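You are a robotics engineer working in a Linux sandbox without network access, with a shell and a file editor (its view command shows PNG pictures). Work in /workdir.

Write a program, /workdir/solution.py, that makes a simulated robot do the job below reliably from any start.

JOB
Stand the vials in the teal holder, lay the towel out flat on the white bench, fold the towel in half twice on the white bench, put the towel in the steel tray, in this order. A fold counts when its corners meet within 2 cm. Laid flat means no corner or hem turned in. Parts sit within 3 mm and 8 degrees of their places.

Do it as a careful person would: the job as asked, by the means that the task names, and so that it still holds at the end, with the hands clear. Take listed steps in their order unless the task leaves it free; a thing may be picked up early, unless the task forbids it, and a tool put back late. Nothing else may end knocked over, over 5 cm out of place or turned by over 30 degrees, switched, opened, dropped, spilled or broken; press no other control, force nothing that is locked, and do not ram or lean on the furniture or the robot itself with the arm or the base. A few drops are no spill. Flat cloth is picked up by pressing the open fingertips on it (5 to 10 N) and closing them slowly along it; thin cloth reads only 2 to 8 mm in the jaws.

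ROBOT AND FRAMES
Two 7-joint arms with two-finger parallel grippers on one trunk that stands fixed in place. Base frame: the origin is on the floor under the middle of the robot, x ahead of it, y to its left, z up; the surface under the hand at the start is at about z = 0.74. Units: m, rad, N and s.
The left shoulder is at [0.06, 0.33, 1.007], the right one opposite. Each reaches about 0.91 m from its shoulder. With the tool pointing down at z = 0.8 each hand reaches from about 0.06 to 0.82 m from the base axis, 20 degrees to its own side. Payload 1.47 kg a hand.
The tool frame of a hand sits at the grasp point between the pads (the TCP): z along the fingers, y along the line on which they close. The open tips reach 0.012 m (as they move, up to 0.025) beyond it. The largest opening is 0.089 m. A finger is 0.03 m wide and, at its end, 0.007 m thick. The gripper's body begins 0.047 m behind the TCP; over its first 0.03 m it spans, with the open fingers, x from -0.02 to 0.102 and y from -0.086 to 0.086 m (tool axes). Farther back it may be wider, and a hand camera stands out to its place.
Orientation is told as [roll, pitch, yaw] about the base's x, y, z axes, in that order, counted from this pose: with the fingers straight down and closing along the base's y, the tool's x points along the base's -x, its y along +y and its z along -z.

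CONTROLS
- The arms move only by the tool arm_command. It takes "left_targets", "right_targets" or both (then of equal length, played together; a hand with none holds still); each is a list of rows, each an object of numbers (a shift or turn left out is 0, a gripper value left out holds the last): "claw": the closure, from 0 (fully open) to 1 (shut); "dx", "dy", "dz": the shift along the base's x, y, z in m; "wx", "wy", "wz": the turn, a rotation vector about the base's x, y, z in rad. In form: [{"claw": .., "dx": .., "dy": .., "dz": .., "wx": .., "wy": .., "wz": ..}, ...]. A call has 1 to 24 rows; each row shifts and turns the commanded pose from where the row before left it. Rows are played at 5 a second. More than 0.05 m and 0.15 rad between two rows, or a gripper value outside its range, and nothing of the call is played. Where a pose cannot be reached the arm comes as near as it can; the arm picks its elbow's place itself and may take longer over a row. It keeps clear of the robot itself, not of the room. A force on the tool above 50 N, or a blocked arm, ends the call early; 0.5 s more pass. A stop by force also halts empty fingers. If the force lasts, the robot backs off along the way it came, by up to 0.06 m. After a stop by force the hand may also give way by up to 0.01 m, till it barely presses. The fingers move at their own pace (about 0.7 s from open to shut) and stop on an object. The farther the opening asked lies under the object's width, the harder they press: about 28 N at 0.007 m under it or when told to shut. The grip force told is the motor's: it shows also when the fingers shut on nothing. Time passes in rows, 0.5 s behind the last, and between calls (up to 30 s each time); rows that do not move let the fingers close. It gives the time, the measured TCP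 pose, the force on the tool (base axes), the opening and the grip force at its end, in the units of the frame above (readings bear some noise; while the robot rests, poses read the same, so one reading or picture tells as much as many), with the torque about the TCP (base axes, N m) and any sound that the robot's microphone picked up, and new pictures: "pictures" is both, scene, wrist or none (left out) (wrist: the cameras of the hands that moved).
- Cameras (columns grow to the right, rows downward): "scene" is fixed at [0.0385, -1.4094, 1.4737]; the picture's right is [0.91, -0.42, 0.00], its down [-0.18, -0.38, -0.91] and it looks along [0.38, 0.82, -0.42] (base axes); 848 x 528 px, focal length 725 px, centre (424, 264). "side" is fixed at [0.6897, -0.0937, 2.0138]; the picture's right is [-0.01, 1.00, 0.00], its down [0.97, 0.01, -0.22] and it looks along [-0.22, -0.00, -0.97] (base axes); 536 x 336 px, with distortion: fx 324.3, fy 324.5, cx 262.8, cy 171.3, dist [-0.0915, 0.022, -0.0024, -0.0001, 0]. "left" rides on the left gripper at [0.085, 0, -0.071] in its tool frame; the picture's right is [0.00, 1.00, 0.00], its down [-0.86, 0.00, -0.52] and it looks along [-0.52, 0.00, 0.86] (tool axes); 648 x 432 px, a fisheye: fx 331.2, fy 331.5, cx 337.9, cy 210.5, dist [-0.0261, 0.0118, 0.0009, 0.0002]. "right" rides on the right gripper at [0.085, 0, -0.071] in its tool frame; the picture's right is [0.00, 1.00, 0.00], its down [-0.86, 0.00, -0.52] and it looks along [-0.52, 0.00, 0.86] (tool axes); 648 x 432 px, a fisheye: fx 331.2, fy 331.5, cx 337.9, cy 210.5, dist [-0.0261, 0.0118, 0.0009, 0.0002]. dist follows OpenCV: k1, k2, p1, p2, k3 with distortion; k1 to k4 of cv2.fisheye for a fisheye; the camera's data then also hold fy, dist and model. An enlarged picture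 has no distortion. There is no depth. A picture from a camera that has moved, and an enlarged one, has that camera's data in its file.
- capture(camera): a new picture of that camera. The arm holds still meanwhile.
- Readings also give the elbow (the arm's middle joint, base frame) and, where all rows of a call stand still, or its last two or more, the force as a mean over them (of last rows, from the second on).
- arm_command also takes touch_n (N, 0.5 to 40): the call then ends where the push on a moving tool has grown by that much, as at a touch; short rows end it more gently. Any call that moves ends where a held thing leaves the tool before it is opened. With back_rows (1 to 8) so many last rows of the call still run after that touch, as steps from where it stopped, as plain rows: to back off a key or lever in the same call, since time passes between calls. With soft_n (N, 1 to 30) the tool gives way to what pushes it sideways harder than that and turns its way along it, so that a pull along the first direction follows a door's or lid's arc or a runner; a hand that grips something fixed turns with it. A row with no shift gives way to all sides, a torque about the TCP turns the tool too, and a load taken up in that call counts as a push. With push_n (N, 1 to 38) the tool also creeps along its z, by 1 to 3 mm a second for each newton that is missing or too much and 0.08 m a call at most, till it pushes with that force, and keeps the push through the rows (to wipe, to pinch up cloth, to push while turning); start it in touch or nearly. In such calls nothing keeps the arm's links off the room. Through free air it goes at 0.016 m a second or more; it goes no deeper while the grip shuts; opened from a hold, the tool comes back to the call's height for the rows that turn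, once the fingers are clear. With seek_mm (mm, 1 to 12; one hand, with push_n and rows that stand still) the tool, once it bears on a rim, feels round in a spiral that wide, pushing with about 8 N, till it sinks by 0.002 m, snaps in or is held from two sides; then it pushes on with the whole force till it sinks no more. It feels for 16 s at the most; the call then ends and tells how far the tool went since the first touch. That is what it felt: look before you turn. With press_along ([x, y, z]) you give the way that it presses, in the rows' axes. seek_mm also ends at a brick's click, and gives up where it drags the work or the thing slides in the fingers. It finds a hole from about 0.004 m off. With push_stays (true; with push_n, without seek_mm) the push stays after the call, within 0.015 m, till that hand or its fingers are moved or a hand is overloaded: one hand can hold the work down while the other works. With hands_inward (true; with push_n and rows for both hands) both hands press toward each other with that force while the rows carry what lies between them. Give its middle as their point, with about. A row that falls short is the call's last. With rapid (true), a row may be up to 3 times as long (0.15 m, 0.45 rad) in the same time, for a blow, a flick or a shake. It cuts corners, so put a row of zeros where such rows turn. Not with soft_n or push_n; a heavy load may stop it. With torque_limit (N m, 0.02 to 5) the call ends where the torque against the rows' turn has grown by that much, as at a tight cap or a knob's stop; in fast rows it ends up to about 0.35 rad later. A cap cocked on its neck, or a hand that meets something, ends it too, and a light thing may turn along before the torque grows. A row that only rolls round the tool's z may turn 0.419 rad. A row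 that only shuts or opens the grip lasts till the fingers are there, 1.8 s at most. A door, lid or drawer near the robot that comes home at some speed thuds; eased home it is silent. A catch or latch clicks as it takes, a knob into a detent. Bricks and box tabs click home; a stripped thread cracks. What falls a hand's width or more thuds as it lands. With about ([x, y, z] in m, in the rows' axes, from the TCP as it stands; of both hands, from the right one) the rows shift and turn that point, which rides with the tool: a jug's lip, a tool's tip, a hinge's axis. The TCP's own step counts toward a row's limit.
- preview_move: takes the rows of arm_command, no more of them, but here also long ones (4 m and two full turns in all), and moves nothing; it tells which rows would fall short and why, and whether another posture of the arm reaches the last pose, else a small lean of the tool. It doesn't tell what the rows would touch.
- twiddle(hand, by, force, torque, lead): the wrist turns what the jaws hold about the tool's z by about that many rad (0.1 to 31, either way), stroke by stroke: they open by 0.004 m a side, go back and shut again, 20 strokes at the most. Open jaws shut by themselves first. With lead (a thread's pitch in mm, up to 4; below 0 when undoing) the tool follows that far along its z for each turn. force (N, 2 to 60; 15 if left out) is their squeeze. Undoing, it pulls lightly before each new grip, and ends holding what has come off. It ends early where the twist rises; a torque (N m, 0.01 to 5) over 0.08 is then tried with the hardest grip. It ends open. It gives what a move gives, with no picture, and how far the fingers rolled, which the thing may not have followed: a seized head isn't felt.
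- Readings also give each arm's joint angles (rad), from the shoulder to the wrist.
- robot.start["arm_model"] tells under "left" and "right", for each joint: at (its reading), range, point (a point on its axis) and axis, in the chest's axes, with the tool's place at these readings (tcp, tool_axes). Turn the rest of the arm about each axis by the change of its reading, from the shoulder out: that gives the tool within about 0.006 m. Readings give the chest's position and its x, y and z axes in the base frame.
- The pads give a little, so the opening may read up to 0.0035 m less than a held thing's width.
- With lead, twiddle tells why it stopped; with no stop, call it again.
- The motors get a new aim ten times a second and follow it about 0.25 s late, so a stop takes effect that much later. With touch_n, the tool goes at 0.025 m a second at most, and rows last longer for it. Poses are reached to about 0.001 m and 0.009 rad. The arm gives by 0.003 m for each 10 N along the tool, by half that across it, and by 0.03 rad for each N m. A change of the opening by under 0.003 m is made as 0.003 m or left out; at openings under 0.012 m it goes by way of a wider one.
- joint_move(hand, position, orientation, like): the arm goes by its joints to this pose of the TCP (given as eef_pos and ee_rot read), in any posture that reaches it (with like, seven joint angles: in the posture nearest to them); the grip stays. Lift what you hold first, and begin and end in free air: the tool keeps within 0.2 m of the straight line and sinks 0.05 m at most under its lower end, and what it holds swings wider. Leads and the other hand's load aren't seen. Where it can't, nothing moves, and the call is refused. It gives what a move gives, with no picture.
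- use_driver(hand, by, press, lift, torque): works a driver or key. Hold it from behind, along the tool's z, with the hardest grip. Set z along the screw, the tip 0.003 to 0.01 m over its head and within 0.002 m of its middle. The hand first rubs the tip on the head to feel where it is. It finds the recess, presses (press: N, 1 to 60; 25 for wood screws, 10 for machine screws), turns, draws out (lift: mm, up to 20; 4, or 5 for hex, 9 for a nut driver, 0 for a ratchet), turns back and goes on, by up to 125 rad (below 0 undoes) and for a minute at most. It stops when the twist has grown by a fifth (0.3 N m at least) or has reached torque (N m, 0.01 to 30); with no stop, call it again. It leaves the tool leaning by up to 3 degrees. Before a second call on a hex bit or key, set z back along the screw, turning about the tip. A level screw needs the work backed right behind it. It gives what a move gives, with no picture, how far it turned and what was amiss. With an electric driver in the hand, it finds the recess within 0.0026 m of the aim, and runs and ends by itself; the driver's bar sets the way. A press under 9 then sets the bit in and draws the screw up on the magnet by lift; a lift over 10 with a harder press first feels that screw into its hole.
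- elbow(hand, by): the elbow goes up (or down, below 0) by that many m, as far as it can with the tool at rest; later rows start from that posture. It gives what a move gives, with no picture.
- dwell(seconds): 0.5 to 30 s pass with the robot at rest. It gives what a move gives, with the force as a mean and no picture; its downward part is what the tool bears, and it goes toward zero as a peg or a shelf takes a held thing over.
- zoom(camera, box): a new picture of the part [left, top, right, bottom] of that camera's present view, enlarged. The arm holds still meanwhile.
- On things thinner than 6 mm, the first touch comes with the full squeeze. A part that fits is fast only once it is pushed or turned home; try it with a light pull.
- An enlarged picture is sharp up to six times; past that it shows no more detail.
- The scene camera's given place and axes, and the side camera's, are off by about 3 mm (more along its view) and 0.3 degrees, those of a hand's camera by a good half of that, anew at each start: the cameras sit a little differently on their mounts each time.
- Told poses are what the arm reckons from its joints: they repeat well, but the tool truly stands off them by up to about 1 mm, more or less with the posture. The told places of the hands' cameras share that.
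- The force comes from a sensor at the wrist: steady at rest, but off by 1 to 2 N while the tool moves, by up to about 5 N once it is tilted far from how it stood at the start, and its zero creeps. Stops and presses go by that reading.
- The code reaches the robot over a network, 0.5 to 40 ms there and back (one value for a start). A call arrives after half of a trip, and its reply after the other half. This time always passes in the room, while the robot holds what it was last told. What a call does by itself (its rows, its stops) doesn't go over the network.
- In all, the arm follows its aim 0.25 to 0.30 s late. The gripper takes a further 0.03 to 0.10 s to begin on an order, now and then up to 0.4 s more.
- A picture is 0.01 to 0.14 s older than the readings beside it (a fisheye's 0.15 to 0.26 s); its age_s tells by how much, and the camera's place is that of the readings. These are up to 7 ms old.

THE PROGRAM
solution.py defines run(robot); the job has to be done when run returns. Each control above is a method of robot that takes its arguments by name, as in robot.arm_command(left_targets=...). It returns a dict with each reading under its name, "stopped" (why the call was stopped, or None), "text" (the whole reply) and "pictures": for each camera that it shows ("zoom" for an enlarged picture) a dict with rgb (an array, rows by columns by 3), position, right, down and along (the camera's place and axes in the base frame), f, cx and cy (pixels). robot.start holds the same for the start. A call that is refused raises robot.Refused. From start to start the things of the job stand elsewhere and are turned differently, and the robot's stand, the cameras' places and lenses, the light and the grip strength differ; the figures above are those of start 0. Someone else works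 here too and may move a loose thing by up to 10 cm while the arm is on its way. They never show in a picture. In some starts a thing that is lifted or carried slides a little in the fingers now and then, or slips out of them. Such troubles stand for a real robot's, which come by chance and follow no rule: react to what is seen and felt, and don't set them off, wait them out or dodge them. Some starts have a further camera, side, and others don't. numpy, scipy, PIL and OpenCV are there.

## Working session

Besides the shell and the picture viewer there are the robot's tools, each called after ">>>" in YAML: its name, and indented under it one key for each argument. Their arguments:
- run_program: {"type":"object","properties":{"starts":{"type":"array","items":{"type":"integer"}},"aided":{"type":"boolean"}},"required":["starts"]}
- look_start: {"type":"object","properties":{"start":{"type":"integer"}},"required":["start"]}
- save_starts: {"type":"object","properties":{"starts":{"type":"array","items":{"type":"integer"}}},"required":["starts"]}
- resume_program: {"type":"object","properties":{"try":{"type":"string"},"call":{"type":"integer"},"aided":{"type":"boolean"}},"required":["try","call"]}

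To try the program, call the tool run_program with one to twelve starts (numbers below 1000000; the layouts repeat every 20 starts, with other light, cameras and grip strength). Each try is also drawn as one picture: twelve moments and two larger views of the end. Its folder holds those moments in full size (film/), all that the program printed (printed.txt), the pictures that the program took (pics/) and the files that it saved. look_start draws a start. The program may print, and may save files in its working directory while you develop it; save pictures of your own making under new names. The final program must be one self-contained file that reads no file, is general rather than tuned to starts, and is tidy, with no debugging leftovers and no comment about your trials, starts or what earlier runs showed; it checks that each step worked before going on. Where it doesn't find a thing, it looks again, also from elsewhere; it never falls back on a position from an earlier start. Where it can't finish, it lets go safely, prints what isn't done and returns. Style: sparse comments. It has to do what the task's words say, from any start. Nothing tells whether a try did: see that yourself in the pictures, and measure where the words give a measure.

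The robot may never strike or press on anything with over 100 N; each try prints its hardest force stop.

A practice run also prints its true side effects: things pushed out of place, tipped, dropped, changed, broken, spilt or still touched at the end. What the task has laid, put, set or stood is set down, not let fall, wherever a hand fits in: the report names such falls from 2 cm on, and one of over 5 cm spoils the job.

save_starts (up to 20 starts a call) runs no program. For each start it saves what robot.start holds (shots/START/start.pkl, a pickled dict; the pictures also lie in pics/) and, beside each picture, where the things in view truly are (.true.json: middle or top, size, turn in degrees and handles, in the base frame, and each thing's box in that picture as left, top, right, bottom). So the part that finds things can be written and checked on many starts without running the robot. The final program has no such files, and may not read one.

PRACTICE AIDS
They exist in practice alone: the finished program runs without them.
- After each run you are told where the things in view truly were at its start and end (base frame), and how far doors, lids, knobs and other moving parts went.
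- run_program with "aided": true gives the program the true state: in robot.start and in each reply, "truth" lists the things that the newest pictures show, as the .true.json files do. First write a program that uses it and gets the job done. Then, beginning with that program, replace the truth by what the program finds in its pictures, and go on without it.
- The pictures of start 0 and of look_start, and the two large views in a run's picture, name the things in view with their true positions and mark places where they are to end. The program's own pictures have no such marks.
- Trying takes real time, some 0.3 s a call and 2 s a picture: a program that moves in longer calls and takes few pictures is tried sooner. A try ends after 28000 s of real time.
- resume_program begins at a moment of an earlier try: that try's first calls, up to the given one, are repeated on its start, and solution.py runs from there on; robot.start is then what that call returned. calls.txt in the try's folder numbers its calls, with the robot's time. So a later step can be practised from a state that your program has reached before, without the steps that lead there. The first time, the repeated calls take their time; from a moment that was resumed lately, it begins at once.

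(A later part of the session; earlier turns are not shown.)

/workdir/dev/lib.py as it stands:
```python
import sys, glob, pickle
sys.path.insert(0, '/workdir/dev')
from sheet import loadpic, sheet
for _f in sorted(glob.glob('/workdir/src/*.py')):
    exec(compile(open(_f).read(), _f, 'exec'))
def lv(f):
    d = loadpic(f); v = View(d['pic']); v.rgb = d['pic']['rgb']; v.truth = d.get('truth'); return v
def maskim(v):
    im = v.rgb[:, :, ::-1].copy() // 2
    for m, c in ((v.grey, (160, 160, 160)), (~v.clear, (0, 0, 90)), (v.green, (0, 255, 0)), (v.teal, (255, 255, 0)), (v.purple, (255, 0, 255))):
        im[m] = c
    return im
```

```bash
cd /workdir && cat src/b_view.py src/c_find.py && cat dev/hemstep.py dev/build.sh dev/main_all.py dev/dbg.py
```

```text
class View:
    """A picture with its camera model and its pixels sorted by colour."""

    def __init__(self, picture):
        self.origin = np.array(picture["position"], float)
        self.axes = np.array([picture[k] for k in ("right", "down", "along")], float)
        self.focal = np.array([picture["f"], picture.get("fy", picture["f"])], float)
        self.centre = np.array([picture["cx"], picture["cy"]], float)
        self.model = picture.get("model")
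        self.dist = np.array(picture.get("dist", np.zeros(5)), float)

        rgb = cv2.GaussianBlur(np.asarray(picture["rgb"], np.float32), (0, 0), 0.7)
        pixels = rgb[::4, ::4].reshape(-1, 3)
        grey = pixels[(pixels.min(1) > 0.72 * pixels.max(1)) & (pixels.min(1) > 60)]
        white = np.median(grey[grey.sum(1) >= np.median(grey.sum(1))], 0) if len(grey) > 50 else 190.0
        rgb /= white
        r, g, b = np.log(rgb + 0.06).transpose(2, 0, 1)
        hue = np.degrees(np.arctan2(b - g, g - r))
        chroma = np.hypot(b - g, g - r)
        self.level = rgb.mean(2)
        self.green = (chroma > 0.15) & (hue > -42) & (hue < -3) & (rgb[..., 1] > 0.05)
        self.teal = (chroma > 0.2) & (hue > 1) & (hue < 30)
        self.purple = (chroma > 0.27) & (hue > 95) & (hue < 135)
        self.grey = chroma < 0.15
        black = cv2.medianBlur(np.uint8(self.grey & (self.level < 0.3)), 5) > 0
        self.clear = ~grown(shrunk(black, 4), 8)
        self.clear[int(0.92 * len(rgb)):] = False

    def project(self, points):
        c = (np.asarray(points, float) - self.origin) @ self.axes.T
        xy = c[..., :2] / np.maximum(c[..., 2:], 1e-4)
        r2 = (xy ** 2).sum(-1, keepdims=True)
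        k = self.dist
        if self.model == "fisheye":
            r = np.sqrt(r2) + 1e-9
            t = np.arctan(r)
            xy = xy * t * np.polyval([k[3], k[2], k[1], k[0], 1.0], t * t) / r
        elif self.model:
            r2 = np.minimum(r2, 2.0)
            shear = 2 * (xy @ [k[3], k[2]])[..., None]
            xy = xy * (np.polyval([k[4], k[1], k[0], 1.0], r2) + shear) + r2 * [k[3], k[2]]
        return xy * self.focal + self.centre

    def rays(self, pixels):
        xy = ((np.asarray(pixels, float) - self.centre) / self.focal).reshape(-1, 1, 2)
        if self.model == "fisheye":
            xy = cv2.fisheye.undistortPoints(xy, np.eye(3), self.dist)
        elif self.model:
            xy = cv2.undistortPoints(xy, np.eye(3), self.dist)
        rays = np.c_[xy[:, 0], np.ones(len(xy))] @ self.axes
        rays /= np.linalg.norm(rays, axis=1, keepdims=True)
        return rays.reshape(np.shape(pixels)[:-1] + (3,))

    def on_plane(self, pixels, z):
        rays = self.rays(pixels)
        return self.origin[:2] + rays[..., :2] * (z - self.origin[2]) / np.minimum(rays[..., 2:], -1e-3)

    def sample(self, image, xy, z, outside=0.0):
        """An image's values at a grid of level points."""
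        points = np.concatenate([xy, np.full(xy.shape[:-1] + (1,), z)], -1)
        pixels = np.clip(self.project(points), -9, 9999).astype(np.float32)
        return cv2.remap(image.astype(np.float32), pixels, None, cv2.INTER_LINEAR, borderValue=outside)

    def outlines(self, mask, z):
        """The outlines of a mask's patches, cast on a level plane, the largest first."""
        contours = cv2.findContours(mask.astype(np.uint8), cv2.RETR_EXTERNAL, cv2.CHAIN_APPROX_NONE)[0]
        cast = [self.on_plane(c[:, 0], z) for c in contours if len(c) > 5]
        return sorted((o for o in cast if in_work_area(o.mean(0))), key=area, reverse=True)


def grown(mask, cells):
    return cv2.dilate(np.uint8(mask), np.ones((2 * cells + 1,) * 2, np.uint8)) > 0


def shrunk(mask, cells):
    return ~grown(~mask, cells)


def in_work_area(xy):
    return 0.12 < xy[0] < 0.95 and abs(xy[1]) < 0.75


def area(outline):
    return cv2.contourArea(np.float32(outline))


def grid(centre, axis, half, cell):
    """Level points round a centre; the first index runs along the axis, the second across it."""
    u, v = (np.arange(-round(h / cell), round(h / cell) + 1) * cell for h in half)
    return centre + u[:, None, None] * axis + v[None, :, None] * across(axis)


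def box_round(points):
    centre, size, angle = cv2.minAreaRect(np.float32(points))
    axis, half = along(np.radians(angle)), np.array(size) / 2
    return Box(np.array(centre), axis, half) if half[0] > half[1] else Box(np.array(centre), across(axis), half[::-1])


def nearest(points, target, within=np.inf):
    best = min(points, key=lambda p: norm(p - target), default=None)
    return best if best is not None and norm(best - target) < within else None


def steepest(views, xy):
    return min(views, key=lambda view: norm(view.origin[:2] - xy) / (view.origin[2] - BENCH_Z))


def find_caps(view):
    """The axes of upright vials. A cap's far edge belongs to its top, its near edge to its side."""
    caps = []
    for outline in view.outlines(view.purple, CAP_TOP_Z):
        away = unit(outline.mean(0) - view.origin[:2])
        u, v = outline @ away, outline @ across(away)
        radius = np.ptp(v) / 2
        if 0.6 * CAP_RADIUS < radius < 1.5 * CAP_RADIUS and np.ptp(u) > 1.5 * radius:
            caps.append((u.max() - radius) * away + (v.min() + radius) * across(away))
    return caps


def find_holder(view):
    for outline in view.outlines(view.teal, HOLDER_TOP_Z):
        cells = grid(box_round(outline).centre, along(0.0), (0.1, 0.1), 0.001)
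        solid = np.minimum(view.sample(view.teal, cells, HOLDER_TOP_Z), view.sample(view.teal, cells, BENCH_Z + 0.008)) > 0.5
        if solid.sum() > 2000:
            box = box_round(cells[solid])
            if (abs(box.half - HOLDER_HALF) < 0.009).all():
                return box._replace(half=HOLDER_HALF)
    return None


def find_holes(view, near, half=0.09, cell=0.0005):
    """The holder's empty holes: rings that are darker inside than outside all the way round."""
    cells = grid(near, along(0.0), (half, half), cell)
    shade = np.log(view.sample(view.level, cells, HOLDER_TOP_Z) + 0.03)
    teal = view.sample(view.teal, cells, HOLDER_TOP_Z)
    offsets = grid(np.zeros(2), along(0.0), (0.012, 0.012), cell)
    radius = np.linalg.norm(offsets, axis=2)

    def ring(image, inner, outer):
        kernel = np.float32((radius >= inner) & (radius < outer))
        return cv2.filter2D(image, -1, kernel / kernel.sum())

    shade = np.maximum(shade, ring(shade, 0.008, 0.011) - 0.3)
    score = ring(shade, HOLE_RADIUS, HOLE_RADIUS + 0.002) - ring(shade, HOLE_RADIUS - 0.002, HOLE_RADIUS)
    score[(ring(teal, 0.008, 0.011) < 0.85) | (ring(teal, 0.0, HOLE_RADIUS) < 0.3)] = 0
    peaks = (score > 0.1) & (score == cv2.dilate(score, np.ones((41, 41), np.uint8)))
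    return list(cells[peaks])


def find_tray(view, holder, known):
    """The tray hangs on one of the holder's long sides: the one where three rims show."""
    def rims(tray):
        contrast = []
        for out in (tray.axis, across(tray.axis), -across(tray.axis)):
            strip = grid(tray.centre + TRAY_HALF * out, out, (0.02, 0.09), 0.001)
            contrast.append(np.median(np.ptp(view.sample(view.level, strip, TRAY_RIM_Z - 0.01), axis=0)))
        floor = grid(tray.centre, tray.axis, (0.09, 0.09), 0.01)
        return np.minimum(contrast, 0.2).sum() * view.sample(view.grey, floor, TRAY_FLOOR_Z).mean()

    sides = across(holder.axis), -across(holder.axis)
    trays = [Box(holder.centre + HOLDER_TO_TRAY * side, side, np.full(2, TRAY_HALF)) for side in sides]
    return max(trays, key=(lambda tray: tray.axis @ known.axis) if known else rims)


CELL = 0.002
PLAN = grid(np.array([0.56, 0.0]), along(0.0), (0.44, 0.72), CELL)
Corner = namedtuple("Corner", "p out angle")


def on_plan(image, xy):
    index = np.clip(np.rint((xy - PLAN[0, 0]) / CELL).astype(int), 0, np.array(image.shape) - 1)
    return image[index[..., 0], index[..., 1]]


def mosaic(views, masks, z):
    """Masks of several views on one plan of the bench, and which part of the plan was seen."""
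    total = weight = 0.0
    for view, mask in zip(views, masks):
        cast = view.sample(np.dstack([mask & view.clear, view.clear]), PLAN, z)
        nearness = (((PLAN - view.origin[:2]) ** 2).sum(2) + 0.05) ** -3
        total, weight = total + nearness * cast[..., 0], weight + nearness * cast[..., 1]
    return total > 0.5 * weight, weight > 0


class Cloth:
    """The towel's outline from above, anticlockwise."""

    def __init__(self, outline, whole):
        self.outline, self.whole = outline, whole
        self.box = box_round(outline)
        self.share = area(outline) / TOWEL ** 2
        self.quad = self.fit_quad()
        self.sides = np.linalg.norm(np.roll(self.quad, -1, 0) - self.quad, axis=1)
        self.missing = np.array([np.linalg.norm(outline - p, axis=1).min() for p in self.quad])

    def fit_quad(self):
        """The corners in which lines through the four edges meet."""
        corners, lines = self.box.corners(), []
        self.ragged = 0.0
        for a, b in zip(corners, np.roll(corners, -1, 0)):
            u, v = Box(a, unit(b - a), None).local(self.outline).T
            edge = (abs(u / norm(b - a) - 0.5) < 0.38) & (v < 0.5 * self.box.half.min())
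            slope, offset = np.polyfit(u[edge], v[edge], 1) if edge.sum() > 9 else (0.0, 0.0)
            self.ragged = max(self.ragged, np.max(abs(v - slope * u - offset)[edge], initial=0.0))
            normal = across(unit(b - a)) - np.clip(slope, -0.4, 0.4) * unit(b - a)
            lines.append(np.r_[normal, normal @ a + offset])
        pairs = np.stack([np.roll(lines, 1, 0), lines], 1)
        return np.linalg.solve(pairs[..., :2], pairs[..., 2:])[..., 0]

    def misfit(self, length, width):
        """How far the outline is from a rectangle of that size."""
        sides = min(abs(self.sides - size * 2).max() for size in ([length, width], [width, length]))
        return max(sides, self.ragged, self.missing.max() - 0.004)

    def edge(self, out):
        """The two ends of the edge that faces that way."""
        i = np.argmax((self.quad + np.roll(self.quad, -1, 0)) @ out)
        return self.quad[i], self.quad[(i + 1) % 4]

    def corners(self):
        """The outline's sharp outer points."""
        before, after = (np.roll(self.outline, k, 0) - self.outline for k in (13, -13))
        angles = (np.arctan2(before[:, 1], before[:, 0]) - np.arctan2(after[:, 1], after[:, 0])) % (2 * np.pi)
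        found = []
        for i in np.argsort(angles):
            if angles[i] > 2.6:
                break
            if all(norm(self.outline[i] - c.p) > 0.035 for c in found):
                body = self.outline[np.linalg.norm(self.outline - self.outline[i], axis=1) < 0.045]
                found.append(Corner(self.outline[i], unit(self.outline[i] - body.mean(0)), angles[i]))
        return found


def find_towel(views, z=CLOTH_Z):
    green, seen = mosaic(views, [view.green for view in views], z)
    green = cv2.medianBlur(np.uint8(shrunk(grown(green, 1), 1)), 3)
    contour = max(cv2.findContours(green, cv2.RETR_EXTERNAL, cv2.CHAIN_APPROX_NONE)[0], key=cv2.contourArea, default=None)
    if contour is None or cv2.contourArea(contour) * CELL ** 2 < 0.06 * TOWEL ** 2:
        return None
    outline = PLAN[contour[:, 0, 1], contour[:, 0, 0]]
    if cv2.contourArea(np.float32(outline), True) < 0:
        outline = outline[::-1]
    tangents = np.roll(outline, -2, 0) - np.roll(outline, 2, 0)
    outline = outline + tangents[:, ::-1] * [0.15, -0.15]
    return Cloth(outline, on_plan(shrunk(seen, 3), outline).mean() > 0.98)


def find_clutter(views):
    """Where the plan shows anything but bare bench top or towel: things, edges, the seam to the next bench."""
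    def marked(view):
        level = np.uint8(np.clip(view.level * 170, 0, 255))
        marks = ~view.grey | (view.level < 0.4) | (level < 0.85 * cv2.medianBlur(level, 15))
        return grown(marks, 1) & ~grown(shrunk(view.green, 2) | ~view.clear, 16)

    clutter, seen = mosaic(views, [marked(view) for view in views], BENCH_Z)
    return clutter | ~seen


def find_edge(view, middle, out, half_length, reach=0.035):
    """How far beyond a point the towel ends along a direction; None if its edge does not show there."""
    strip = grid(middle, out, (reach, half_length), 0.0005)
    green, clear = np.moveaxis(view.sample(np.dstack([view.green, view.clear]), strip, CLOTH_Z), 2, 0)
    balance = np.cumsum((2 * green - 1) * clear, axis=0)
    shows = (balance.max(0) > 10) & (balance.max(0) - balance[-1] > 10)
    return np.median(balance.argmax(0)[shows] + 1) * 0.0005 - reach if shows.mean() > 0.5 else None


def find_corner(view, corner, out, outer):
    """A square corner seen from close by, where the edges facing out and outer meet."""
    shifts = [find_edge(view, corner - 0.03 * b, a, 0.015) for a, b in ((out, outer), (outer, out))]
    return None if None in shifts else corner + shifts[0] * out + shifts[1] * outer


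def find_middle(view, middle, outer):
    """The middle of a full-length edge seen from close by; None if the edge has moved along itself."""
    ends = [find_edge(view, middle - 0.02 * outer + TOWEL / 2 * way, way, 0.012) for way in (across(outer), -across(outer))]
    depth = find_edge(view, middle, outer, 0.03)
    print('middle', ends, depth)
    ends = [end for end in ends if end is not None]
    if depth is None or not ends or not -0.02 < min(ends) <= max(ends) < 0.013:
        return None
    return middle + depth * outer


def find_tip(view, tip, out):
    cells = grid(tip, out, (0.03, 0.02), 0.001)
    points = cells[shrunk(view.sample(view.green, cells, CLOTH_Z + 0.003) > 0.5, 1)]
    if len(points) < 60:
        return None
    depth = (points - tip) @ out
    end = points[depth > depth.max() - 0.015].mean(0)
    return end + (depth.max() + 0.002 - (end - tip) @ out) * out if depth.max() < 0.025 else None
import sys, re, numpy as np
for d in sys.argv[1:]:
    L = open(d + '/log.txt').read().split('\n'); st = ''; n = 0; take = {}; 
    for i, l in enumerate(L):
        if '# ==' in l:
            st = l.split()[-1]
            if st == 'fold_once' and n == 2:
                print(d.split('/')[-1].replace('_start', ':'), 'z', (c[k, 2] - 740).round().astype(int), 'AB %d' % np.linalg.norm(c[k[0], :2] - c[k[1], :2]), info); break
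        if 'capture' in l and ' open ' in l: cur = np.array(eval(re.search(r'\[\[.*?\]\]', l)[0])) * 1000
        t = re.search(r'take (\w+) \[.*?\] \[(.*?)\] -?\d', l)
        if t: take[t[1]] = np.array(t[2].split(), float) * 1000; pre = cur
        if 'arm_command' in l and ' R n' in l and ' L n' in l: P = [np.array(eval(x)) * 1000 for x in re.findall(r' n\d+ (\[.*?\])', l)]; R = [eval(x) for x in re.findall(r' r(\[.*?\])', l)]
        if '# apart' in l: ap = l.split(); apart = float(ap[2]) * 1000; ws = ap[-2:]
        if 'TRUE' not in l: continue
        c = np.array(eval(re.search(r'\[\[.*?\]\]', l)[0])) * 1000
        if 'peek hang' in L[i - 1] and st == 'spread':
            n += 1; k = [np.argmin(np.linalg.norm(c - p, axis=1)) for p in P]
            ax = take['left'] - take['right']; ax /= np.linalg.norm(ax); out = np.array([-ax[1], ax[0]]); out *= np.sign(out @ (take['left'] - pre[:, :2].mean(0)))
            err = [[int((pre[j, :2] - take[h]) @ (s * ax)), int((pre[j, :2] - take[h]) @ out), int(pre[j, 2] - 740)] for j, h, s in zip(k, ('left', 'right'), (1, -1))]
            rel = [((c[j] - p) * [1, s, 1]).round().astype(int).tolist() for j, p, s in zip(k, P, (1, -1))]
            info = str(('apart %d' % apart, 'corner-aim(outer,out,z)', err, 'corner-tcp', rel, 'yaw', [r[2] for r in R], ws)).replace(' ', '').replace("'", '')
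#!/bin/bash
# build.sh [main file]  -> solution.py with the logging wrapper
cd /workdir; cat src/[a-y]_*.py dev/dbg.py ${1:-dev/main.py} > solution.py; python3 dev/lint.py

def run(robot):
    global DOUBLE_RIDGE, PEEK, VARIANT, FOLD_SLACK, CYCLES, ONCE
    PEEK = ('hang',); CYCLES = 6; ONCE = True
    np.set_printoptions(precision=4, suppress=True, legacy='1.25')
    h = int(np.asarray(robot.start['pictures']['scene']['rgb'], np.int64).sum())
    FOLD_SLACK = 0.02
    r = Spy(robot); a = Arms(r); b = Bench(a); r.limit = 1700
    try:
        Vials(a, b).run()
        Towel(a, b).run()
        print('DONE')
    except Failed as e:
        print('FAILED', e)
    except Exception:
        import traceback; print('FAILED crash', traceback.format_exc())
    print('real', _time.time() - r.t0)


import time as _time, json as _json
_L = []
def _log():
    if not _L: _L.append(open('log.txt', 'w', buffering=1))
    return _L[0]
say = print
def print(*a): say('  #', *a, file=_log())
class Spy:
    def __init__(s, robot):
        s._r = robot; s.start = robot.start; s.Refused = robot.Refused; s.n = 0; s.truth = robot.start.get('truth'); s.t0 = _time.time()
        if 'left_eef_pos' not in s.start:
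            s.start = dict(s.start, **{k: v for k, v in robot.dwell(seconds=0.5).items() if k != 'pictures'}); s.n = 1
        s.log = _log(); s.pic = 0; s.limit = 1e9
    def towel(s):
        for t in s.truth or []:
            if t['name'] == 'towel': return t
    def corners(s): return np.array(s.towel()['own_corners'])
    def __getattr__(s, name):
        f = getattr(s._r, name)
        def g(**kw):
            if _time.time() - s.t0 > s.limit: raise Failed('dev time limit')
            t = _time.time(); r = f(**kw); s.n += 1
            if r.get('truth'): s.truth = r['truth']
            line = '%d %s %.0fs' % (s.n, name, _time.time() - t)
            if 'clock' in r:
                line += ' t=%.1f' % r['clock']
                for h in HANDS:
                    if h + '_targets' in kw or name != 'arm_command':
                        line += ' %s n%d %s r%s F%s w%.4f g%.0f j7 %.2f' % (h[0].upper(), len(kw.get(h + '_targets', [])), r[h + '_eef_pos'], [round(v, 2) for v in r[h + '_ee_rot']], r[h + '_force'], r[h + '_grip_width'], r[h + '_grip_force'], r[h + '_joint angles'][6])
                line += ' ' + str({k: v for k, v in kw.items() if 'targets' not in k} or '')
                extra = [l for l in r['text'].split('\n') if not l.startswith(('left_', 'right_', 'chest', 'clock', 'left joints', 'right joints', 'stops so far'))]
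                if extra: line += ' !! ' + ' | '.join(extra)[:300]
            else:
                line += ' ' + str({k: v for k, v in kw.items() if 'targets' not in k})
                if name == 'preview_move': line += r['text'][:400]
            for c, p in (r.get('pictures') or {}).items():
                import pickle
                q = dict(p); q['png'] = cv2.imencode('.png', q.pop('rgb'))[1]
                pickle.dump(dict(pic=q, truth=r.get('truth')), open('p%03d_%s.pkl' % (s.n, c), 'wb'))
                tw = [t for t in r.get('truth') or [] if t['name'] == 'towel']
                if tw: line += ' %s open %s top %s' % (tw[0]['own_corners'], tw[0]['lies_open'], tw[0]['top_z'])
            s.log.write(line.replace(', ', ',') + '\n')
            return r
        return g

CYCLES = 4; ONCE = True; VARIANT = 9; FOLD_LEAN = 0.4; SWEEP = 0.0; PEEK = ()
def note(t):
    tw = t.arms.robot.towel()
    if tw:
        c = np.array(tw['own_corners']); d = [norm(c[i] - c[j]) for i in range(4) for j in range(i)]
        print('  TRUE n%d open %.2f top %.3f' % (t.arms.robot.n, tw['lies_open'], tw['top_z']), tw['own_corners'], 'd', (np.sort(d) * 1000).round().astype(int).tolist())
_scene = []
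def peek(t, what):
    if what not in PEEK: return
    a = t.arms
    if what in ('hang', 'lying'):
        if not _scene: _scene.append(View(a.robot.start['pictures']['scene']) if 'scene' in (a.robot.start.get('pictures') or {}) else a.look('scene'))
        v = _scene[0]; p = (a.tips('left') + a.tips('right')) / 2; p[2] = (p[2] + .74) / 2
        R = max(0.15, 0.6 * norm(a.tips('left') - a.tips('right')), p[2] - .7)
        if what == 'lying': p = at(t.cloth.box.centre, .75); R = t.cloth.box.half.max() * 1.25
        u = v.project(p); k = R * v.focal[0] / norm(p - v.origin)
        try: a.zoom('scene', [max(0, u[0] - 1.2 * k), max(0, u[1] - k), min(v.level.shape[1], u[0] + 1.2 * k), min(v.level.shape[0], u[1] + k)])
        except a.robot.Refused: pass
    if 'end' in PEEK:
        if not _scene: _scene.append(a.look('scene'))
        u = _scene[0].project(a.tips('right') - [0, 0, 0.005]); a.zoom('scene', [u[0] - 24, u[1] - 24, u[0] + 24, u[1] + 24])
        a.zoom('right', [338 - 60, 255 - 70, 338 + 60, 255 + 50])
    elif what not in ('hang', 'lying'):
        for h in HANDS: a.zoom(h, [338 - 150, 255 - 150, 338 + 150, 255 + 50])
    print('  peek', what, a.robot.n, [a.width(h) for h in HANDS]); note(t)

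def setup(robot, ox=0.0, oy=0.0):
    """For resumed tries: the known furniture by hand."""
    np.set_printoptions(precision=4, suppress=True, legacy='1.25')
    r = Spy(robot); a = Arms(r); b = Bench(a); o = np.array([ox, oy])
    b.holder = Box(o + [.284, -.415], along(np.pi / 2), HOLDER_HALF); b.tray = Box(o + [.427, -.415], along(0), np.full(2, TRAY_HALF)); b.rack = Box(o + [.261, .195], along(np.pi / 2), RACK_HALF)
    t = Towel.__new__(Towel); t.arms = a; t.bench = b; t.cloth = None; t.shunned = []; t.fingers = Fingers(a); t.steps_done = 0; t.held_hem = -AHEAD
    t.clutter = Box(o + [.543, -.105], along(0), np.array([.334, .489])).gap(PLAN) > 0
    return r, a, b, t
```

```bash
cd /workdir && ls runs | tail -50 && python3 dev/hemstep.py runs/037_* runs/029_* runs/028_* 2>&1 | tail -60
```

```text
028_start200
028_start201
028_start202
028_start204
028_start205
028_start206
028_start207
028_start211
028_start215
028_start219
028_start223
028_start228
029_start240
029_start241
029_start242
029_start244
029_start245
029_start246
029_start247
029_start251
029_start255
029_start259
029_start263
029_start268
030_start228
031_start228
032_start228
033_start228
034_start228
035_start228
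036_start228
037_start280
037_start281
037_start282
037_start284
037_start285
037_start286
037_start287
037_start291
037_start295
037_start299
037_start303
037_start308
038_start228
039_start228
040_start228
041_start228
042_start228
043_start228
044_start228
037:280 z [1 1] AB 357 (apart328,corner-aim(outer,out,z),[[8,0,1],[2,-1,5]],corner-tcp,[[-1,18,-25],[0,16,-24]],yaw,[-1.56,-1.57],[0.0027,0.0027])
037:282 z [10  1] AB 352 (apart335,corner-aim(outer,out,z),[[-1,4,2],[0,0,5]],corner-tcp,[[-1,8,-16],[0,13,-23]],yaw,[-1.55,-1.55],[0.0028,0.0028])
037:284 z [1 1] AB 357 (apart332,corner-aim(outer,out,z),[[5,-2,3],[1,-1,2]],corner-tcp,[[0,17,-25],[-1,13,-24]],yaw,[-1.55,-1.56],[0.0029,0.0029])
037:285 z [13  3] AB 349 (apart321,corner-aim(outer,out,z),[[4,3,4],[3,0,6]],corner-tcp,[[0,13,-17],[0,17,-10]],yaw,[1.59,1.59],[0.0027,0.002])
037:286 z [1 1] AB 357 (apart329,corner-aim(outer,out,z),[[5,0,1],[3,-3,1]],corner-tcp,[[-1,17,-24],[-1,16,-26]],yaw,[-1.57,-1.57],[0.0027,0.0027])
037:287 z [1 1] AB 356 (apart325,corner-aim(outer,out,z),[[9,-1,4],[1,-1,1]],corner-tcp,[[0,22,-25],[-1,16,-25]],yaw,[-1.57,-1.57],[0.0029,0.0029])
037:295 z [ 1 18] AB 347 (apart310,corner-aim(outer,out,z),[[3,-2,1],[13,0,13]],corner-tcp,[[0,17,-24],[10,32,-24]],yaw,[1.58,1.58],[0.0032,0.002])
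037:299 z [1 2] AB 355 (apart325,corner-aim(outer,out,z),[[3,3,1],[4,-1,1]],corner-tcp,[[-1,19,-24],[-1,17,-24]],yaw,[-1.56,-1.56],[0.0027,0.0027])
037:303 z [10  1] AB 354 (apart319,corner-aim(outer,out,z),[[4,0,5],[9,0,7]],corner-tcp,[[0,13,-22],[0,22,-26]],yaw,[1.58,1.59],[0.0027,0.0031])
029:240 z [1 1] AB 355 (apart324,corner-aim(outer,out,z),[[11,0,5],[0,-1,5]],corner-tcp,[[0,22,-23],[-1,14,-24]],yaw,[-1.57,-1.57],[0.0027,0.0027])
029:241 z [8 3] AB 353 (apart329,corner-aim(outer,out,z),[[2,0,4],[10,4,5]],corner-tcp,[[0,8,-10],[-1,22,-24]],yaw,[1.56,1.56],[0.0019,0.003])
029:242 z [1 1] AB 356 (apart331,corner-aim(outer,out,z),[[1,1,1],[3,1,2]],corner-tcp,[[-1,13,-24],[0,16,-25]],yaw,[-1.56,-1.55],[0.0026,0.0026])
029:244 z [1 3] AB 355 (apart330,corner-aim(outer,out,z),[[6,2,1],[-2,0,5]],corner-tcp,[[-1,20,-24],[-1,10,-25]],yaw,[-1.56,-1.56],[0.0027,0.0027])
029:245 z [1 1] AB 356 (apart330,corner-aim(outer,out,z),[[2,-1,1],[0,0,2]],corner-tcp,[[-1,16,-25],[0,15,-25]],yaw,[-1.57,-1.57],[0.0029,0.0029])
029:246 z [13  6] AB 344 (apart316,corner-aim(outer,out,z),[[5,-2,4],[14,1,6]],corner-tcp,[[0,10,-16],[-1,18,-16]],yaw,[1.57,1.57],[0.0029,0.0032])
029:251 z [1 7] AB 346 (apart335,corner-aim(outer,out,z),[[-1,2,1],[0,-2,6]],corner-tcp,[[-1,11,-26],[1,10,-16]],yaw,[-1.56,-1.57],[0.0027,0.0027])
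029:255 z [13 22] AB 330 (apart307,corner-aim(outer,out,z),[[3,-2,3],[12,5,15]],corner-tcp,[[0,7,-15],[-1,0,-3]],yaw,[1.58,1.58],[0.0026,0.0032])
029:259 z [1 1] AB 356 (apart331,corner-aim(outer,out,z),[[4,0,1],[2,0,1]],corner-tcp,[[-1,16,-25],[0,16,-26]],yaw,[-1.56,-1.56],[0.0031,0.0031])
029:263 z [1 2] AB 357 (apart332,corner-aim(outer,out,z),[[0,0,1],[0,-1,6]],corner-tcp,[[-1,13,-25],[0,17,-22]],yaw,[-1.55,-1.56],[0.0028,0.0028])
029:268 z [1 1] AB 357 (apart331,corner-aim(outer,out,z),[[0,3,1],[1,1,1]],corner-tcp,[[0,15,-24],[0,16,-24]],yaw,[-1.57,-1.57],[0.0028,0.0032])
028:200 z [1 1] AB 345 (apart331,corner-aim(outer,out,z),[[0,3,3],[-1,2,4]],corner-tcp,[[-1,2,-21],[0,13,-25]],yaw,[-1.56,-1.56],[0.0027,0.0027])
028:205 z [10  2] AB 351 (apart325,corner-aim(outer,out,z),[[4,0,4],[3,0,6]],corner-tcp,[[0,13,-16],[0,16,-24]],yaw,[1.58,1.58],[0.0029,0.0029])
028:207 z [1 2] AB 357 (apart335,corner-aim(outer,out,z),[[2,3,1],[0,0,6]],corner-tcp,[[-1,14,-25],[-1,13,-24]],yaw,[-1.57,-1.57],[0.0027,0.0027])
028:211 z [1 1] AB 352 (apart323,corner-aim(outer,out,z),[[1,0,1],[6,-2,2]],corner-tcp,[[-15,16,-28],[-1,17,-25]],yaw,[2.3,1.56],[0.0026,0.0026])
028:228 z [13  3] AB 348 (apart317,corner-aim(outer,out,z),[[1,-2,4],[10,-3,8]],corner-tcp,[[1,10,-3],[1,18,-4]],yaw,[1.58,1.58],[0.0023,0.002])
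```

```bash
cd /workdir && for s in 037_start280 037_start284 037_start285 037_start295 037_start303 029_start241 029_start246 029_start255 028_start228 028_start205 029_start245; do echo "== $s"; grep -E "# (spot|NOTE|take|apart|==|corners)" runs/$s/log.txt | awk '/== fold_once/{exit} {print}' | cut -c1-210; done
```

```text
== 037_start280
  # == spread
  # corners [([0.498, 0.335], 1.26), ([0.423, 0.067], 1.66), ([0.479, 0.081], 1.83), ([0.605, 0.194], 1.94), ([0.53, 0.133], 2.38), ([0.393, 0.192], 2.44)]
  # spot [0.502 0.   ] pair {'left': array([0.4983, 0.3352]), 'right': array([0.4234, 0.0668])} False
  # NOTE diag
  # take left [0.4983 0.3352] [0.4989 0.3382] 4.74 [0. 0.]
  # take right [0.4234 0.0668] [0.4162 0.0683] -2.05 [0. 0.]
  # apart 0.43215304400909327 [-0.2 -0.2 -0.1] [ 0.4  0.4 -0.6] 0.002 0.0024
  # corners [([0.639, -0.223], 1.54), ([0.648, 0.227], 1.6), ([0.383, -0.002], 1.74), ([0.671, 0.192], 2.3)]
  # spot [0.502 0.   ] pair {'left': array([0.6483, 0.2272]), 'right': array([ 0.3828, -0.0017])} True
  # NOTE hem
  # take left [0.6483 0.2272] [0.6429 0.2258] 3.85 [ 0.0131 -0.0151]
  # take right [ 0.3828 -0.0017] [0.3824 0.0026] -2.43 [ 0.0131 -0.0151]
  # apart 0.3286218968253579 [-0.1 -1.3 -0.1] [ 0.6  1.5 -0.3] 0.0027 0.0027
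== 037_start284
  # == spread
  # corners [([0.598, 0.337], 1.34), ([0.528, 0.071], 1.53), ([0.581, 0.085], 1.75), ([0.707, 0.196], 1.97), ([0.493, 0.186], 2.3), ([0.63, 0.137], 2.37)]
  # spot [ 0.5   -0.088] pair {'left': array([0.5983, 0.3372]), 'right': array([0.5277, 0.0708])} False
  # NOTE diag
  # take left [0.5983 0.3372] [0.5985 0.3402] 4.74 [0. 0.]
  # take right [0.5277 0.0708] [0.5263 0.0681] -5.2 [0. 0.]
  # apart 0.4320698555224967 [-0.1  0.  -0.1] [ 0.   0.8 -0.5] 0.002 0.002
  # corners [([0.644, 0.237], 1.55), ([0.405, -0.021], 1.7), ([0.627, -0.207], 1.89), ([0.671, 0.205], 2.34), ([0.593, -0.195], 2.54)]
  # spot [ 0.5   -0.088] pair {'left': array([0.644 , 0.2372]), 'right': array([ 0.4048, -0.0206])} True
  # NOTE hem
  # take left [0.644  0.2372] [0.6406 0.2342] 3.96 [ 0.0147 -0.0136]
  # take right [ 0.4048 -0.0206] [ 0.3994 -0.0169] -2.32 [ 0.0147 -0.0136]
  # apart 0.33237755394865837 [ 0.3 -1.7 -0.2] [ 0.3  2.3 -0.3] 0.0029 0.0029
== 037_start285
  # == spread
  # corners [([0.492, 0.337], 1.3), ([0.424, 0.067], 1.61), ([0.481, 0.083], 1.74), ([0.603, 0.192], 1.99), ([0.526, 0.133], 2.36), ([0.391, 0.194], 2.36)]
  # spot [0.504 0.   ] pair {'left': array([0.4917, 0.3372]), 'right': array([0.4237, 0.0671])} False
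  # NOTE diag
  # take left [0.4917 0.3372] [0.4922 0.3383] 4.87 [0. 0.]
  # take right [0.4237 0.0671] [0.4161 0.0677] -2.06 [0. 0.]
  # apart 0.43232182652147816 [-0.1 -0.1 -0.8] [ 0.4  0.2 -0.4] 0.0024 0.002
  # corners [([0.651, 0.245], 1.57), ([0.638, -0.225], 1.6), ([0.381, 0.018], 1.6), ([0.665, -0.192], 2.21), ([0.673, 0.209], 2.24)]
  # spot [0.504 0.   ] pair {'left': array([0.3808, 0.0177]), 'right': array([ 0.638 , -0.2252])} True
  # NOTE hem
  # take left [0.3808 0.0177] [0.3882 0.0176] 2.38 [0.0137 0.0145]
  # take right [ 0.638  -0.2252] [ 0.634  -0.2207] -3.9 [0.0137 0.0145]
  # apart 0.3218295221911914 [ 0.1 -1.6 -0.2] [0.  2.3 0. ] 0.0027 0.002
== 037_start295
  # == spread
  # corners [([0.644, 0.383], 1.3), ([0.575, 0.123], 1.53), ([0.629, 0.135], 1.96), ([0.753, 0.24], 1.97), ([0.678, 0.167], 2.28), ([0.543, 0.2], 2.28)]
  # spot [ 0.548 -0.038] pair {'left': array([0.6443, 0.3832]), 'right': array([0.5751, 0.1231])} False
  # NOTE diag
  # take left [0.6443 0.3832] [0.6457 0.3863] 4.79 [0. 0.]
  # take right [0.5751 0.1231] [0.5634 0.1198] -2.14 [0. 0.]
  # apart 0.4266502551401764 [-0.1 -0.1 -0.1] [ 0.   0.6 -0.3] 0.0032 0.0028
  # corners [([0.691, -0.175], 1.56), ([0.431, 0.048], 1.61), ([0.681, 0.273], 1.89), ([0.711, 0.251], 2.28), ([0.723, -0.106], 2.48)]
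  # spot [ 0.548 -0.038] pair {'left': array([0.4308, 0.048 ]), 'right': array([ 0.6906, -0.1749])} True
  # NOTE hem
  # take left [0.4308 0.048 ] [0.43   0.0447] 2.43 [0.013  0.0152]
  # take right [ 0.6906 -0.1749] [ 0.6757 -0.17  ] -3.85 [0.013  0.0152]
  # apart 0.31010876766313994 [-0.3 -1.6 -0.1] [-0.2  1.7 -0.2] 0.0032 0.002
== 037_start303
  # == spread
  # corners [([0.496, 0.435], 1.3), ([0.425, 0.171], 1.65), ([0.481, 0.187], 1.75), ([0.603, 0.292], 2.03), ([0.391, 0.28], 2.27), ([0.524, 0.237], 2.36), ([0.399, 0.315], 2.55), ([0.569, 0.251], 2.58)]
  # spot [0.502 0.042] pair {'left': array([0.496 , 0.4352]), 'right': array([0.4254, 0.1708])} False
  # NOTE diag
  # take left [0.496  0.4352] [0.496  0.4372] 4.8 [0. 0.]
  # take right [0.4254 0.1708] [0.4153 0.1659] -2.04 [0. 0.]
  # apart 0.43246448104910024 [ 0.3 -0.3 -0.4] [ 0.1  0.2 -0.4] 0.0031 0.002
  # corners [([0.64, -0.189], 1.57), ([0.383, 0.048], 1.68), ([0.667, 0.251], 1.97), ([0.663, -0.156], 2.24), ([0.634, 0.265], 2.37)]
  # spot [0.502 0.042] pair {'left': array([0.3828, 0.0477]), 'right': array([ 0.6403, -0.1892])} True
  # NOTE hem
  # take left [0.3828 0.0477] [0.3839 0.046 ] 2.4 [0.0135 0.0147]
  # take right [ 0.6403 -0.1892] [ 0.6306 -0.185 ] -3.89 [0.0135 0.0147]
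  # apart 0.3193124132241646 [ 0.  -1.5 -0.3] [ 0.2  1.9 -0.3] 0.0027 0.0031
== 029_start241
  # == spread
  # corners [([0.496, 0.437], 1.26), ([0.429, 0.171], 1.66), ([0.481, 0.183], 1.88), ([0.389, 0.28], 2.01), ([0.603, 0.291], 2.04), ([0.532, 0.237], 2.5)]
  # spot [0.5   0.034] pair {'left': array([0.4963, 0.4372]), 'right': array([0.4294, 0.1708])} False
  # NOTE diag
  # take left [0.4963 0.4372] [0.497  0.4382] 4.73 [0. 0.]
  # take right [0.4294 0.1708] [0.4172 0.1678] -2.02 [0. 0.]
  # apart 0.43096335605461256 [ 0.1 -0.2 -0.1] [0.2 0.3 0. ] 0.0022 0.0019
  # corners [([0.646, 0.265], 1.33), ([0.636, -0.207], 1.47), ([0.389, 0.04], 1.61), ([0.679, -0.156], 2.26), ([0.673, 0.226], 2.29)]
  # spot [0.5   0.042] pair {'left': array([0.3888, 0.0397]), 'right': array([ 0.636 , -0.2072])} True
  # NOTE hem
  # take left [0.3888 0.0397] [0.3895 0.0376] 2.36 [0.0141 0.0142]
  # take right [ 0.636  -0.2072] [ 0.6264 -0.1962] -3.93 [0.0141 0.0142]
  # apart 0.32945090523997983 [ 0.2 -1.4 -0.3] [0. 1. 0.] 0.0019 0.003
== 029_start246
  # == spread
  # corners [([0.548, 0.335], 1.31), ([0.471, 0.075], 1.6), ([0.657, 0.194], 1.75), ([0.529, 0.087], 1.75), ([0.445, 0.19], 2.43), ([0.586, 0.141], 2.47)]
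  # spot [0.542 0.   ] pair {'left': array([0.548 , 0.3352]), 'right': array([0.4711, 0.0751])} False
  # NOTE diag
  # take left [0.548  0.3352] [0.5479 0.3372] 4.83 [0. 0.]
  # take right [0.4711 0.0751] [0.4615 0.067 ] -2.13 [0. 0.]
  # apart 0.42795759601392186 [ 0.2 -0.3  0.2] [-0.5  0.7 -0.2] 0.002 0.002
  # corners [([0.688, 0.247], 1.6), ([0.668, -0.205], 1.6), ([0.417, 0.028], 1.69), ([0.693, -0.18], 2.07), ([0.707, 0.216], 2.29)]
  # spot [0.542 0.   ] pair {'left': array([0.4168, 0.0277]), 'right': array([ 0.6683, -0.2052])} True
  # NOTE hem
  # take left [0.4168 0.0277] [0.4148 0.0234] 2.39 [0.0136 0.0147]
  # take right [ 0.6683 -0.2052] [ 0.6557 -0.2004] -3.89 [0.0136 0.0147]
  # apart 0.31600601811960083 [ 0.2 -1.2  0.3] [-0.2  1.7 -0.1] 0.0029 0.0032
== 029_start255
  # == spread
  # corners [([0.653, 0.383], 1.39), ([0.578, 0.121], 1.47), ([0.633, 0.137], 1.89), ([0.759, 0.242], 1.97), ([0.688, 0.169], 2.23), ([0.545, 0.212], 2.34)]
  # spot [ 0.55  -0.036] pair {'left': array([0.6526, 0.3832]), 'right': array([0.5777, 0.1211])} False
  # NOTE diag
  # take left [0.6526 0.3832] [0.6499 0.3873] 4.68 [0. 0.]
  # take right [0.5777 0.1211] [0.5643 0.1162] -2.1 [0. 0.]
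  # apart 0.4340329287433183 [-0.1  0.1  0.3] [ 0.1  0.  -0.3] 0.0029 0.0029
  # corners [([0.711, -0.167], 1.33), ([0.445, 0.05], 1.69), ([0.684, 0.285], 1.89), ([0.715, 0.265], 2.1)]
  # spot [ 0.55  -0.036] pair {'left': array([0.4448, 0.05  ]), 'right': array([ 0.7112, -0.1672])} True
  # NOTE hem
  # take left [0.4448 0.05  ] [0.4421 0.0451] 2.46 [0.0126 0.0155]
  # take right [ 0.7112 -0.1672] [ 0.6916 -0.1616] -3.83 [0.0126 0.0155]
  # apart 0.30707324392012847 [-0.2 -1.6  0.2] [0.2 2.4 0. ] 0.0026 0.0032
== 028_start228
  # == spread
  # corners [([0.501, 0.331], 1.31), ([0.424, 0.069], 1.63), ([0.479, 0.085], 1.74), ([0.605, 0.196], 1.83), ([0.391, 0.188], 2.43), ([0.53, 0.137], 2.45)]
  # spot [0.502 0.   ]
  # take left [0.5006 0.3312] [0.5003 0.3352] 4.65 [0. 0.]
  # take right [0.4237 0.0688] [0.4165 0.0643] -1.98 [0. 0.]
  # apart 0.42708423411796514 [ 0.2 -0.3 -0.1] [ 0.   0.4 -0.2] 0.0023 0.002
  # corners [([0.64, -0.213], 1.6), ([0.643, 0.247], 1.68), ([0.381, 0.024], 1.7), ([0.665, 0.218], 2.15), ([0.661, -0.182], 2.24)]
  # spot [0.502 0.   ]
  # take left [0.3808 0.024 ] [0.3784 0.0221] 2.4 [0.0135 0.0148]
  # take right [ 0.6403 -0.2132] [ 0.6295 -0.2094] -3.88 [0.0135 0.0148]
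  # apart 0.3171346992183267 [-0.1 -2.  -0.3] [-0.2  2.1  0.1] 0.0023 0.002
== 028_start205
  # == spread
  # corners [([0.496, 0.335], 1.34), ([0.423, 0.069], 1.67), ([0.481, 0.083], 1.75), ([0.603, 0.196], 1.98), ([0.393, 0.2], 2.4), ([0.526, 0.135], 2.43)]
  # spot [0.5 0. ]
  # take left [0.4963 0.3352] [0.4972 0.3392] 4.74 [0. 0.]
  # take right [0.4234 0.0691] [0.4146 0.0673] -2.1 [0. 0.]
  # apart 0.4287515510936616 [ 0.4 -0.5 -0.4] [-0.2  0.4 -0.2] 0.0029 0.0021
  # corners [([0.644, 0.237], 1.5), ([0.373, 0.024], 1.7), ([0.623, -0.227], 1.71), ([0.657, -0.186], 2.2), ([0.667, 0.196], 2.49)]
  # spot [0.5 0. ]
  # take left [0.3728 0.024 ] [0.376  0.0194] 2.35 [0.0142 0.0141]
  # take right [ 0.6226 -0.2272] [ 0.6155 -0.2251] -3.93 [0.0142 0.0141]
  # apart 0.3252546944360731 [ 0.7 -1.4 -0.1] [ 0.1  1.7 -0.1] 0.0029 0.0029
== 029_start245
  # == spread
  # corners [([0.492, 0.335], 1.3), ([0.428, 0.067], 1.67), ([0.483, 0.086], 1.77), ([0.605, 0.196], 1.95), ([0.393, 0.194], 2.43), ([0.536, 0.135], 2.45)]
  # spot [0.502 0.   ] pair {'left': array([0.4917, 0.3352]), 'right': array([0.4277, 0.0668])} False
  # NOTE diag
  # take left [0.4917 0.3352] [0.4938 0.3376] 4.87 [0. 0.]
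  # take right [0.4277 0.0668] [0.4181 0.0668] -2.01 [0. 0.]
  # apart 0.433699005175816 [ 0.1 -0.4  0.4] [-0.1  0.4 -0.1] 0.0032 0.0029
  # corners [([0.387, 0.004], 1.7), ([0.636, 0.239], 1.73), ([0.642, -0.229], 1.81), ([0.677, 0.196], 2.35), ([0.677, -0.18], 2.38)]
  # spot [0.502 0.   ] pair {'left': array([0.6357, 0.2392]), 'right': array([0.3868, 0.004 ])} True
  # NOTE hem
  # take left [0.6357 0.2392] [0.6371 0.2399] 3.9 [ 0.0137 -0.0145]
  # take right [0.3868 0.004 ] [0.3854 0.004 ] -2.38 [ 0.0137 -0.0145]
  # apart 0.3305812269972372 [-0.1 -1.6  0. ] [ 0.1  1.9 -0.4] 0.0029 0.0029
```

```bash
cd /workdir && cat dev/story.py; cat dev/sheet.py
```

```text
# story.py run-dirs : one row per run of plan-view mosaics at each two-camera look, with true corners
exec(open('/workdir/dev/lib.py').read())
import re, os
def plan_image(vs, centre=(0.53, 0.0), half=(0.3, 0.36), cell=0.003):
    g = grid(np.array(centre), along(0.0), half, cell); tot = 0; w = 1e-9
    for v in vs:
        c = v.sample(np.dstack([v.rgb, v.clear]), g, CLOTH_Z); n = (((g - v.origin[:2]) ** 2).sum(2) + 0.05) ** -8 * (c[..., 3] > 0.99)
        tot = tot + c[..., :3] * n[..., None]; w = w + n
    im = np.uint8(np.clip(255 * (tot / w[..., None] / 255) ** 0.75, 0, 255))[:, :, ::-1].copy()
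    for t in vs[-1].truth or []:
        if t['name'] == 'towel':
            for i, p in enumerate(t['own_corners']):
                q = np.rint((p[:2] - g[0, 0]) / cell).astype(int); cv2.circle(im, (q[1], q[0]), 2, [(0,0,255),(255,0,0),(0,255,255),(255,0,255)][i], -1)
    return im
def looks(d):
    fs = sorted(glob.glob(d + '/p*_left.pkl')); out = []
    for f in fs:
        n = int(re.search(r'p(\d+)_left', f).group(1)); g = '%s/p%03d_right.pkl' % (d, n + 1)
        if os.path.exists(g) and pickle.load(open(f, 'rb'))['pic']['position'][2] > 1.1: out.append((n, f, g))
    return out
if __name__ == '__main__':
    skip = int(os.environ.get('SKIP', 1)); cols = int(os.environ.get('COLS', 8)); ims = []; names = []
    for d in sys.argv[1:]:
        L = looks(d)[skip:][:int(os.environ.get('MAX', 99))]
        for n, f, g in L:
            vs = [lv(f), lv(g)]; c = find_towel(vs)
            ims.append(plan_image(vs, c.box.centre if c else (0.5, 0), (0.24, 0.28), 0.56 / (1920 // cols))); names.append(d.split('start')[-1] + ':%d' % (n + 1))
        while len(ims) % cols and not os.environ.get('PACK'): ims.append(np.zeros((9, 90, 3), np.uint8)); names.append('')
    sheet('/workdir/view/s.png', ims, cols, 1920 // cols, names)
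import sys, cv2, pickle, numpy as np
def loadpic(f):
    d=pickle.load(open(f,'rb'))
    if 'png' in d['pic']: d['pic']['rgb']=cv2.imdecode(d['pic'].pop('png'),1)
    return d
def load(f):
    if f.endswith('.pkl'):
        return np.uint8(255*(loadpic(f)['pic']['rgb'][:,:,::-1]/255.)**0.65).copy()
    return cv2.imread(f)
def sheet(out, ims, cols=3, w=560, names=None):
    cells=[]
    for i,im in enumerate(ims):
        s=w/im.shape[1]; im=cv2.resize(im,None,fx=s,fy=s,interpolation=cv2.INTER_AREA)[:, :w]
        if names: cv2.putText(im,names[i],(4,16),0,0.5,(0,0,255),1)
        cells.append(im)
    rows=[]
    for i in range(0,len(cells),cols):
        cs=cells[i:i+cols]; h=max(c.shape[0] for c in cs)
        row=np.zeros((h,w*cols,3),np.uint8)
        for j,c in enumerate(cs): row[:c.shape[0],j*w:j*w+c.shape[1]]=c
        rows.append(row)
    cv2.imwrite(out,np.vstack(rows))
if __name__=='__main__':
    cols=int(sys.argv[1]); w=int(sys.argv[2]); fs=sys.argv[3:]
    sheet('/workdir/view/s.png',[load(f) for f in fs],cols,w,[f.split('/')[-1][:-4] for f in fs])
```

```bash
cd /workdir && SKIP=2 MAX=3 COLS=6 PACK=1 python3 dev/story.py runs/037_start280 runs/037_start284 runs/037_start285 runs/037_start295 runs/037_start303 runs/037_start286 && grep -E "TRUE|# take" runs/037_start295/log.txt | head -12 | cut -c1-220
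```

```text
  #   TRUE n44 open 0.24 top 0.813 [[0.623, 0.218, 0.741], [0.573, 0.117, 0.75], [0.696, 0.271, 0.741], [0.646, 0.386, 0.741]] d [90, 113, 125, 170, 197, 279]
  # take left [0.6443 0.3832] [0.6457 0.3863] 4.79 [0. 0.]
  # take right [0.5751 0.1231] [0.5634 0.1198] -2.14 [0. 0.]
  #   TRUE n59 open 0.20 top 1.120 [[0.464, -0.04, 0.846], [0.494, -0.26, 1.096], [0.528, -0.022, 0.896], [0.496, 0.178, 1.099]] d [83, 287, 313, 334, 335, 438]
  #   TRUE n66 open 0.58 top 0.773 [[0.429, 0.049, 0.741], [0.686, -0.178, 0.753], [0.511, 0.053, 0.741], [0.684, 0.281, 0.741]] d [82, 286, 290, 343, 345, 459]
  #   TRUE n69 open 0.58 top 0.773 [[0.429, 0.049, 0.741], [0.686, -0.178, 0.753], [0.511, 0.053, 0.741], [0.684, 0.281, 0.741]] d [82, 286, 290, 343, 345, 459]
  # take left [0.4308 0.048 ] [0.43   0.0447] 2.43 [0.013  0.0152]
  # take right [ 0.6906 -0.1749] [ 0.6757 -0.17  ] -3.85 [0.013  0.0152]
  #   TRUE n83 open 0.08 top 1.114 [[0.495, 0.134, 1.101], [0.506, -0.226, 1.1], [0.473, -0.193, 0.748], [0.504, 0.15, 0.782]] d [320, 346, 355, 360, 482, 492]
  #   TRUE n91 open 0.98 top 0.758 [[0.367, 0.128, 0.741], [0.39, -0.219, 0.758], [0.74, -0.202, 0.741], [0.713, 0.152, 0.743]] d [347, 348, 351, 355, 492, 498]
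  # take left [0.5301 0.1373] [0.53   0.1383] 1.67 [ 0. -0.]
  # take right [ 0.5665 -0.2139] [ 0.5664 -0.2134] -4.61 [-0.  0.]
```

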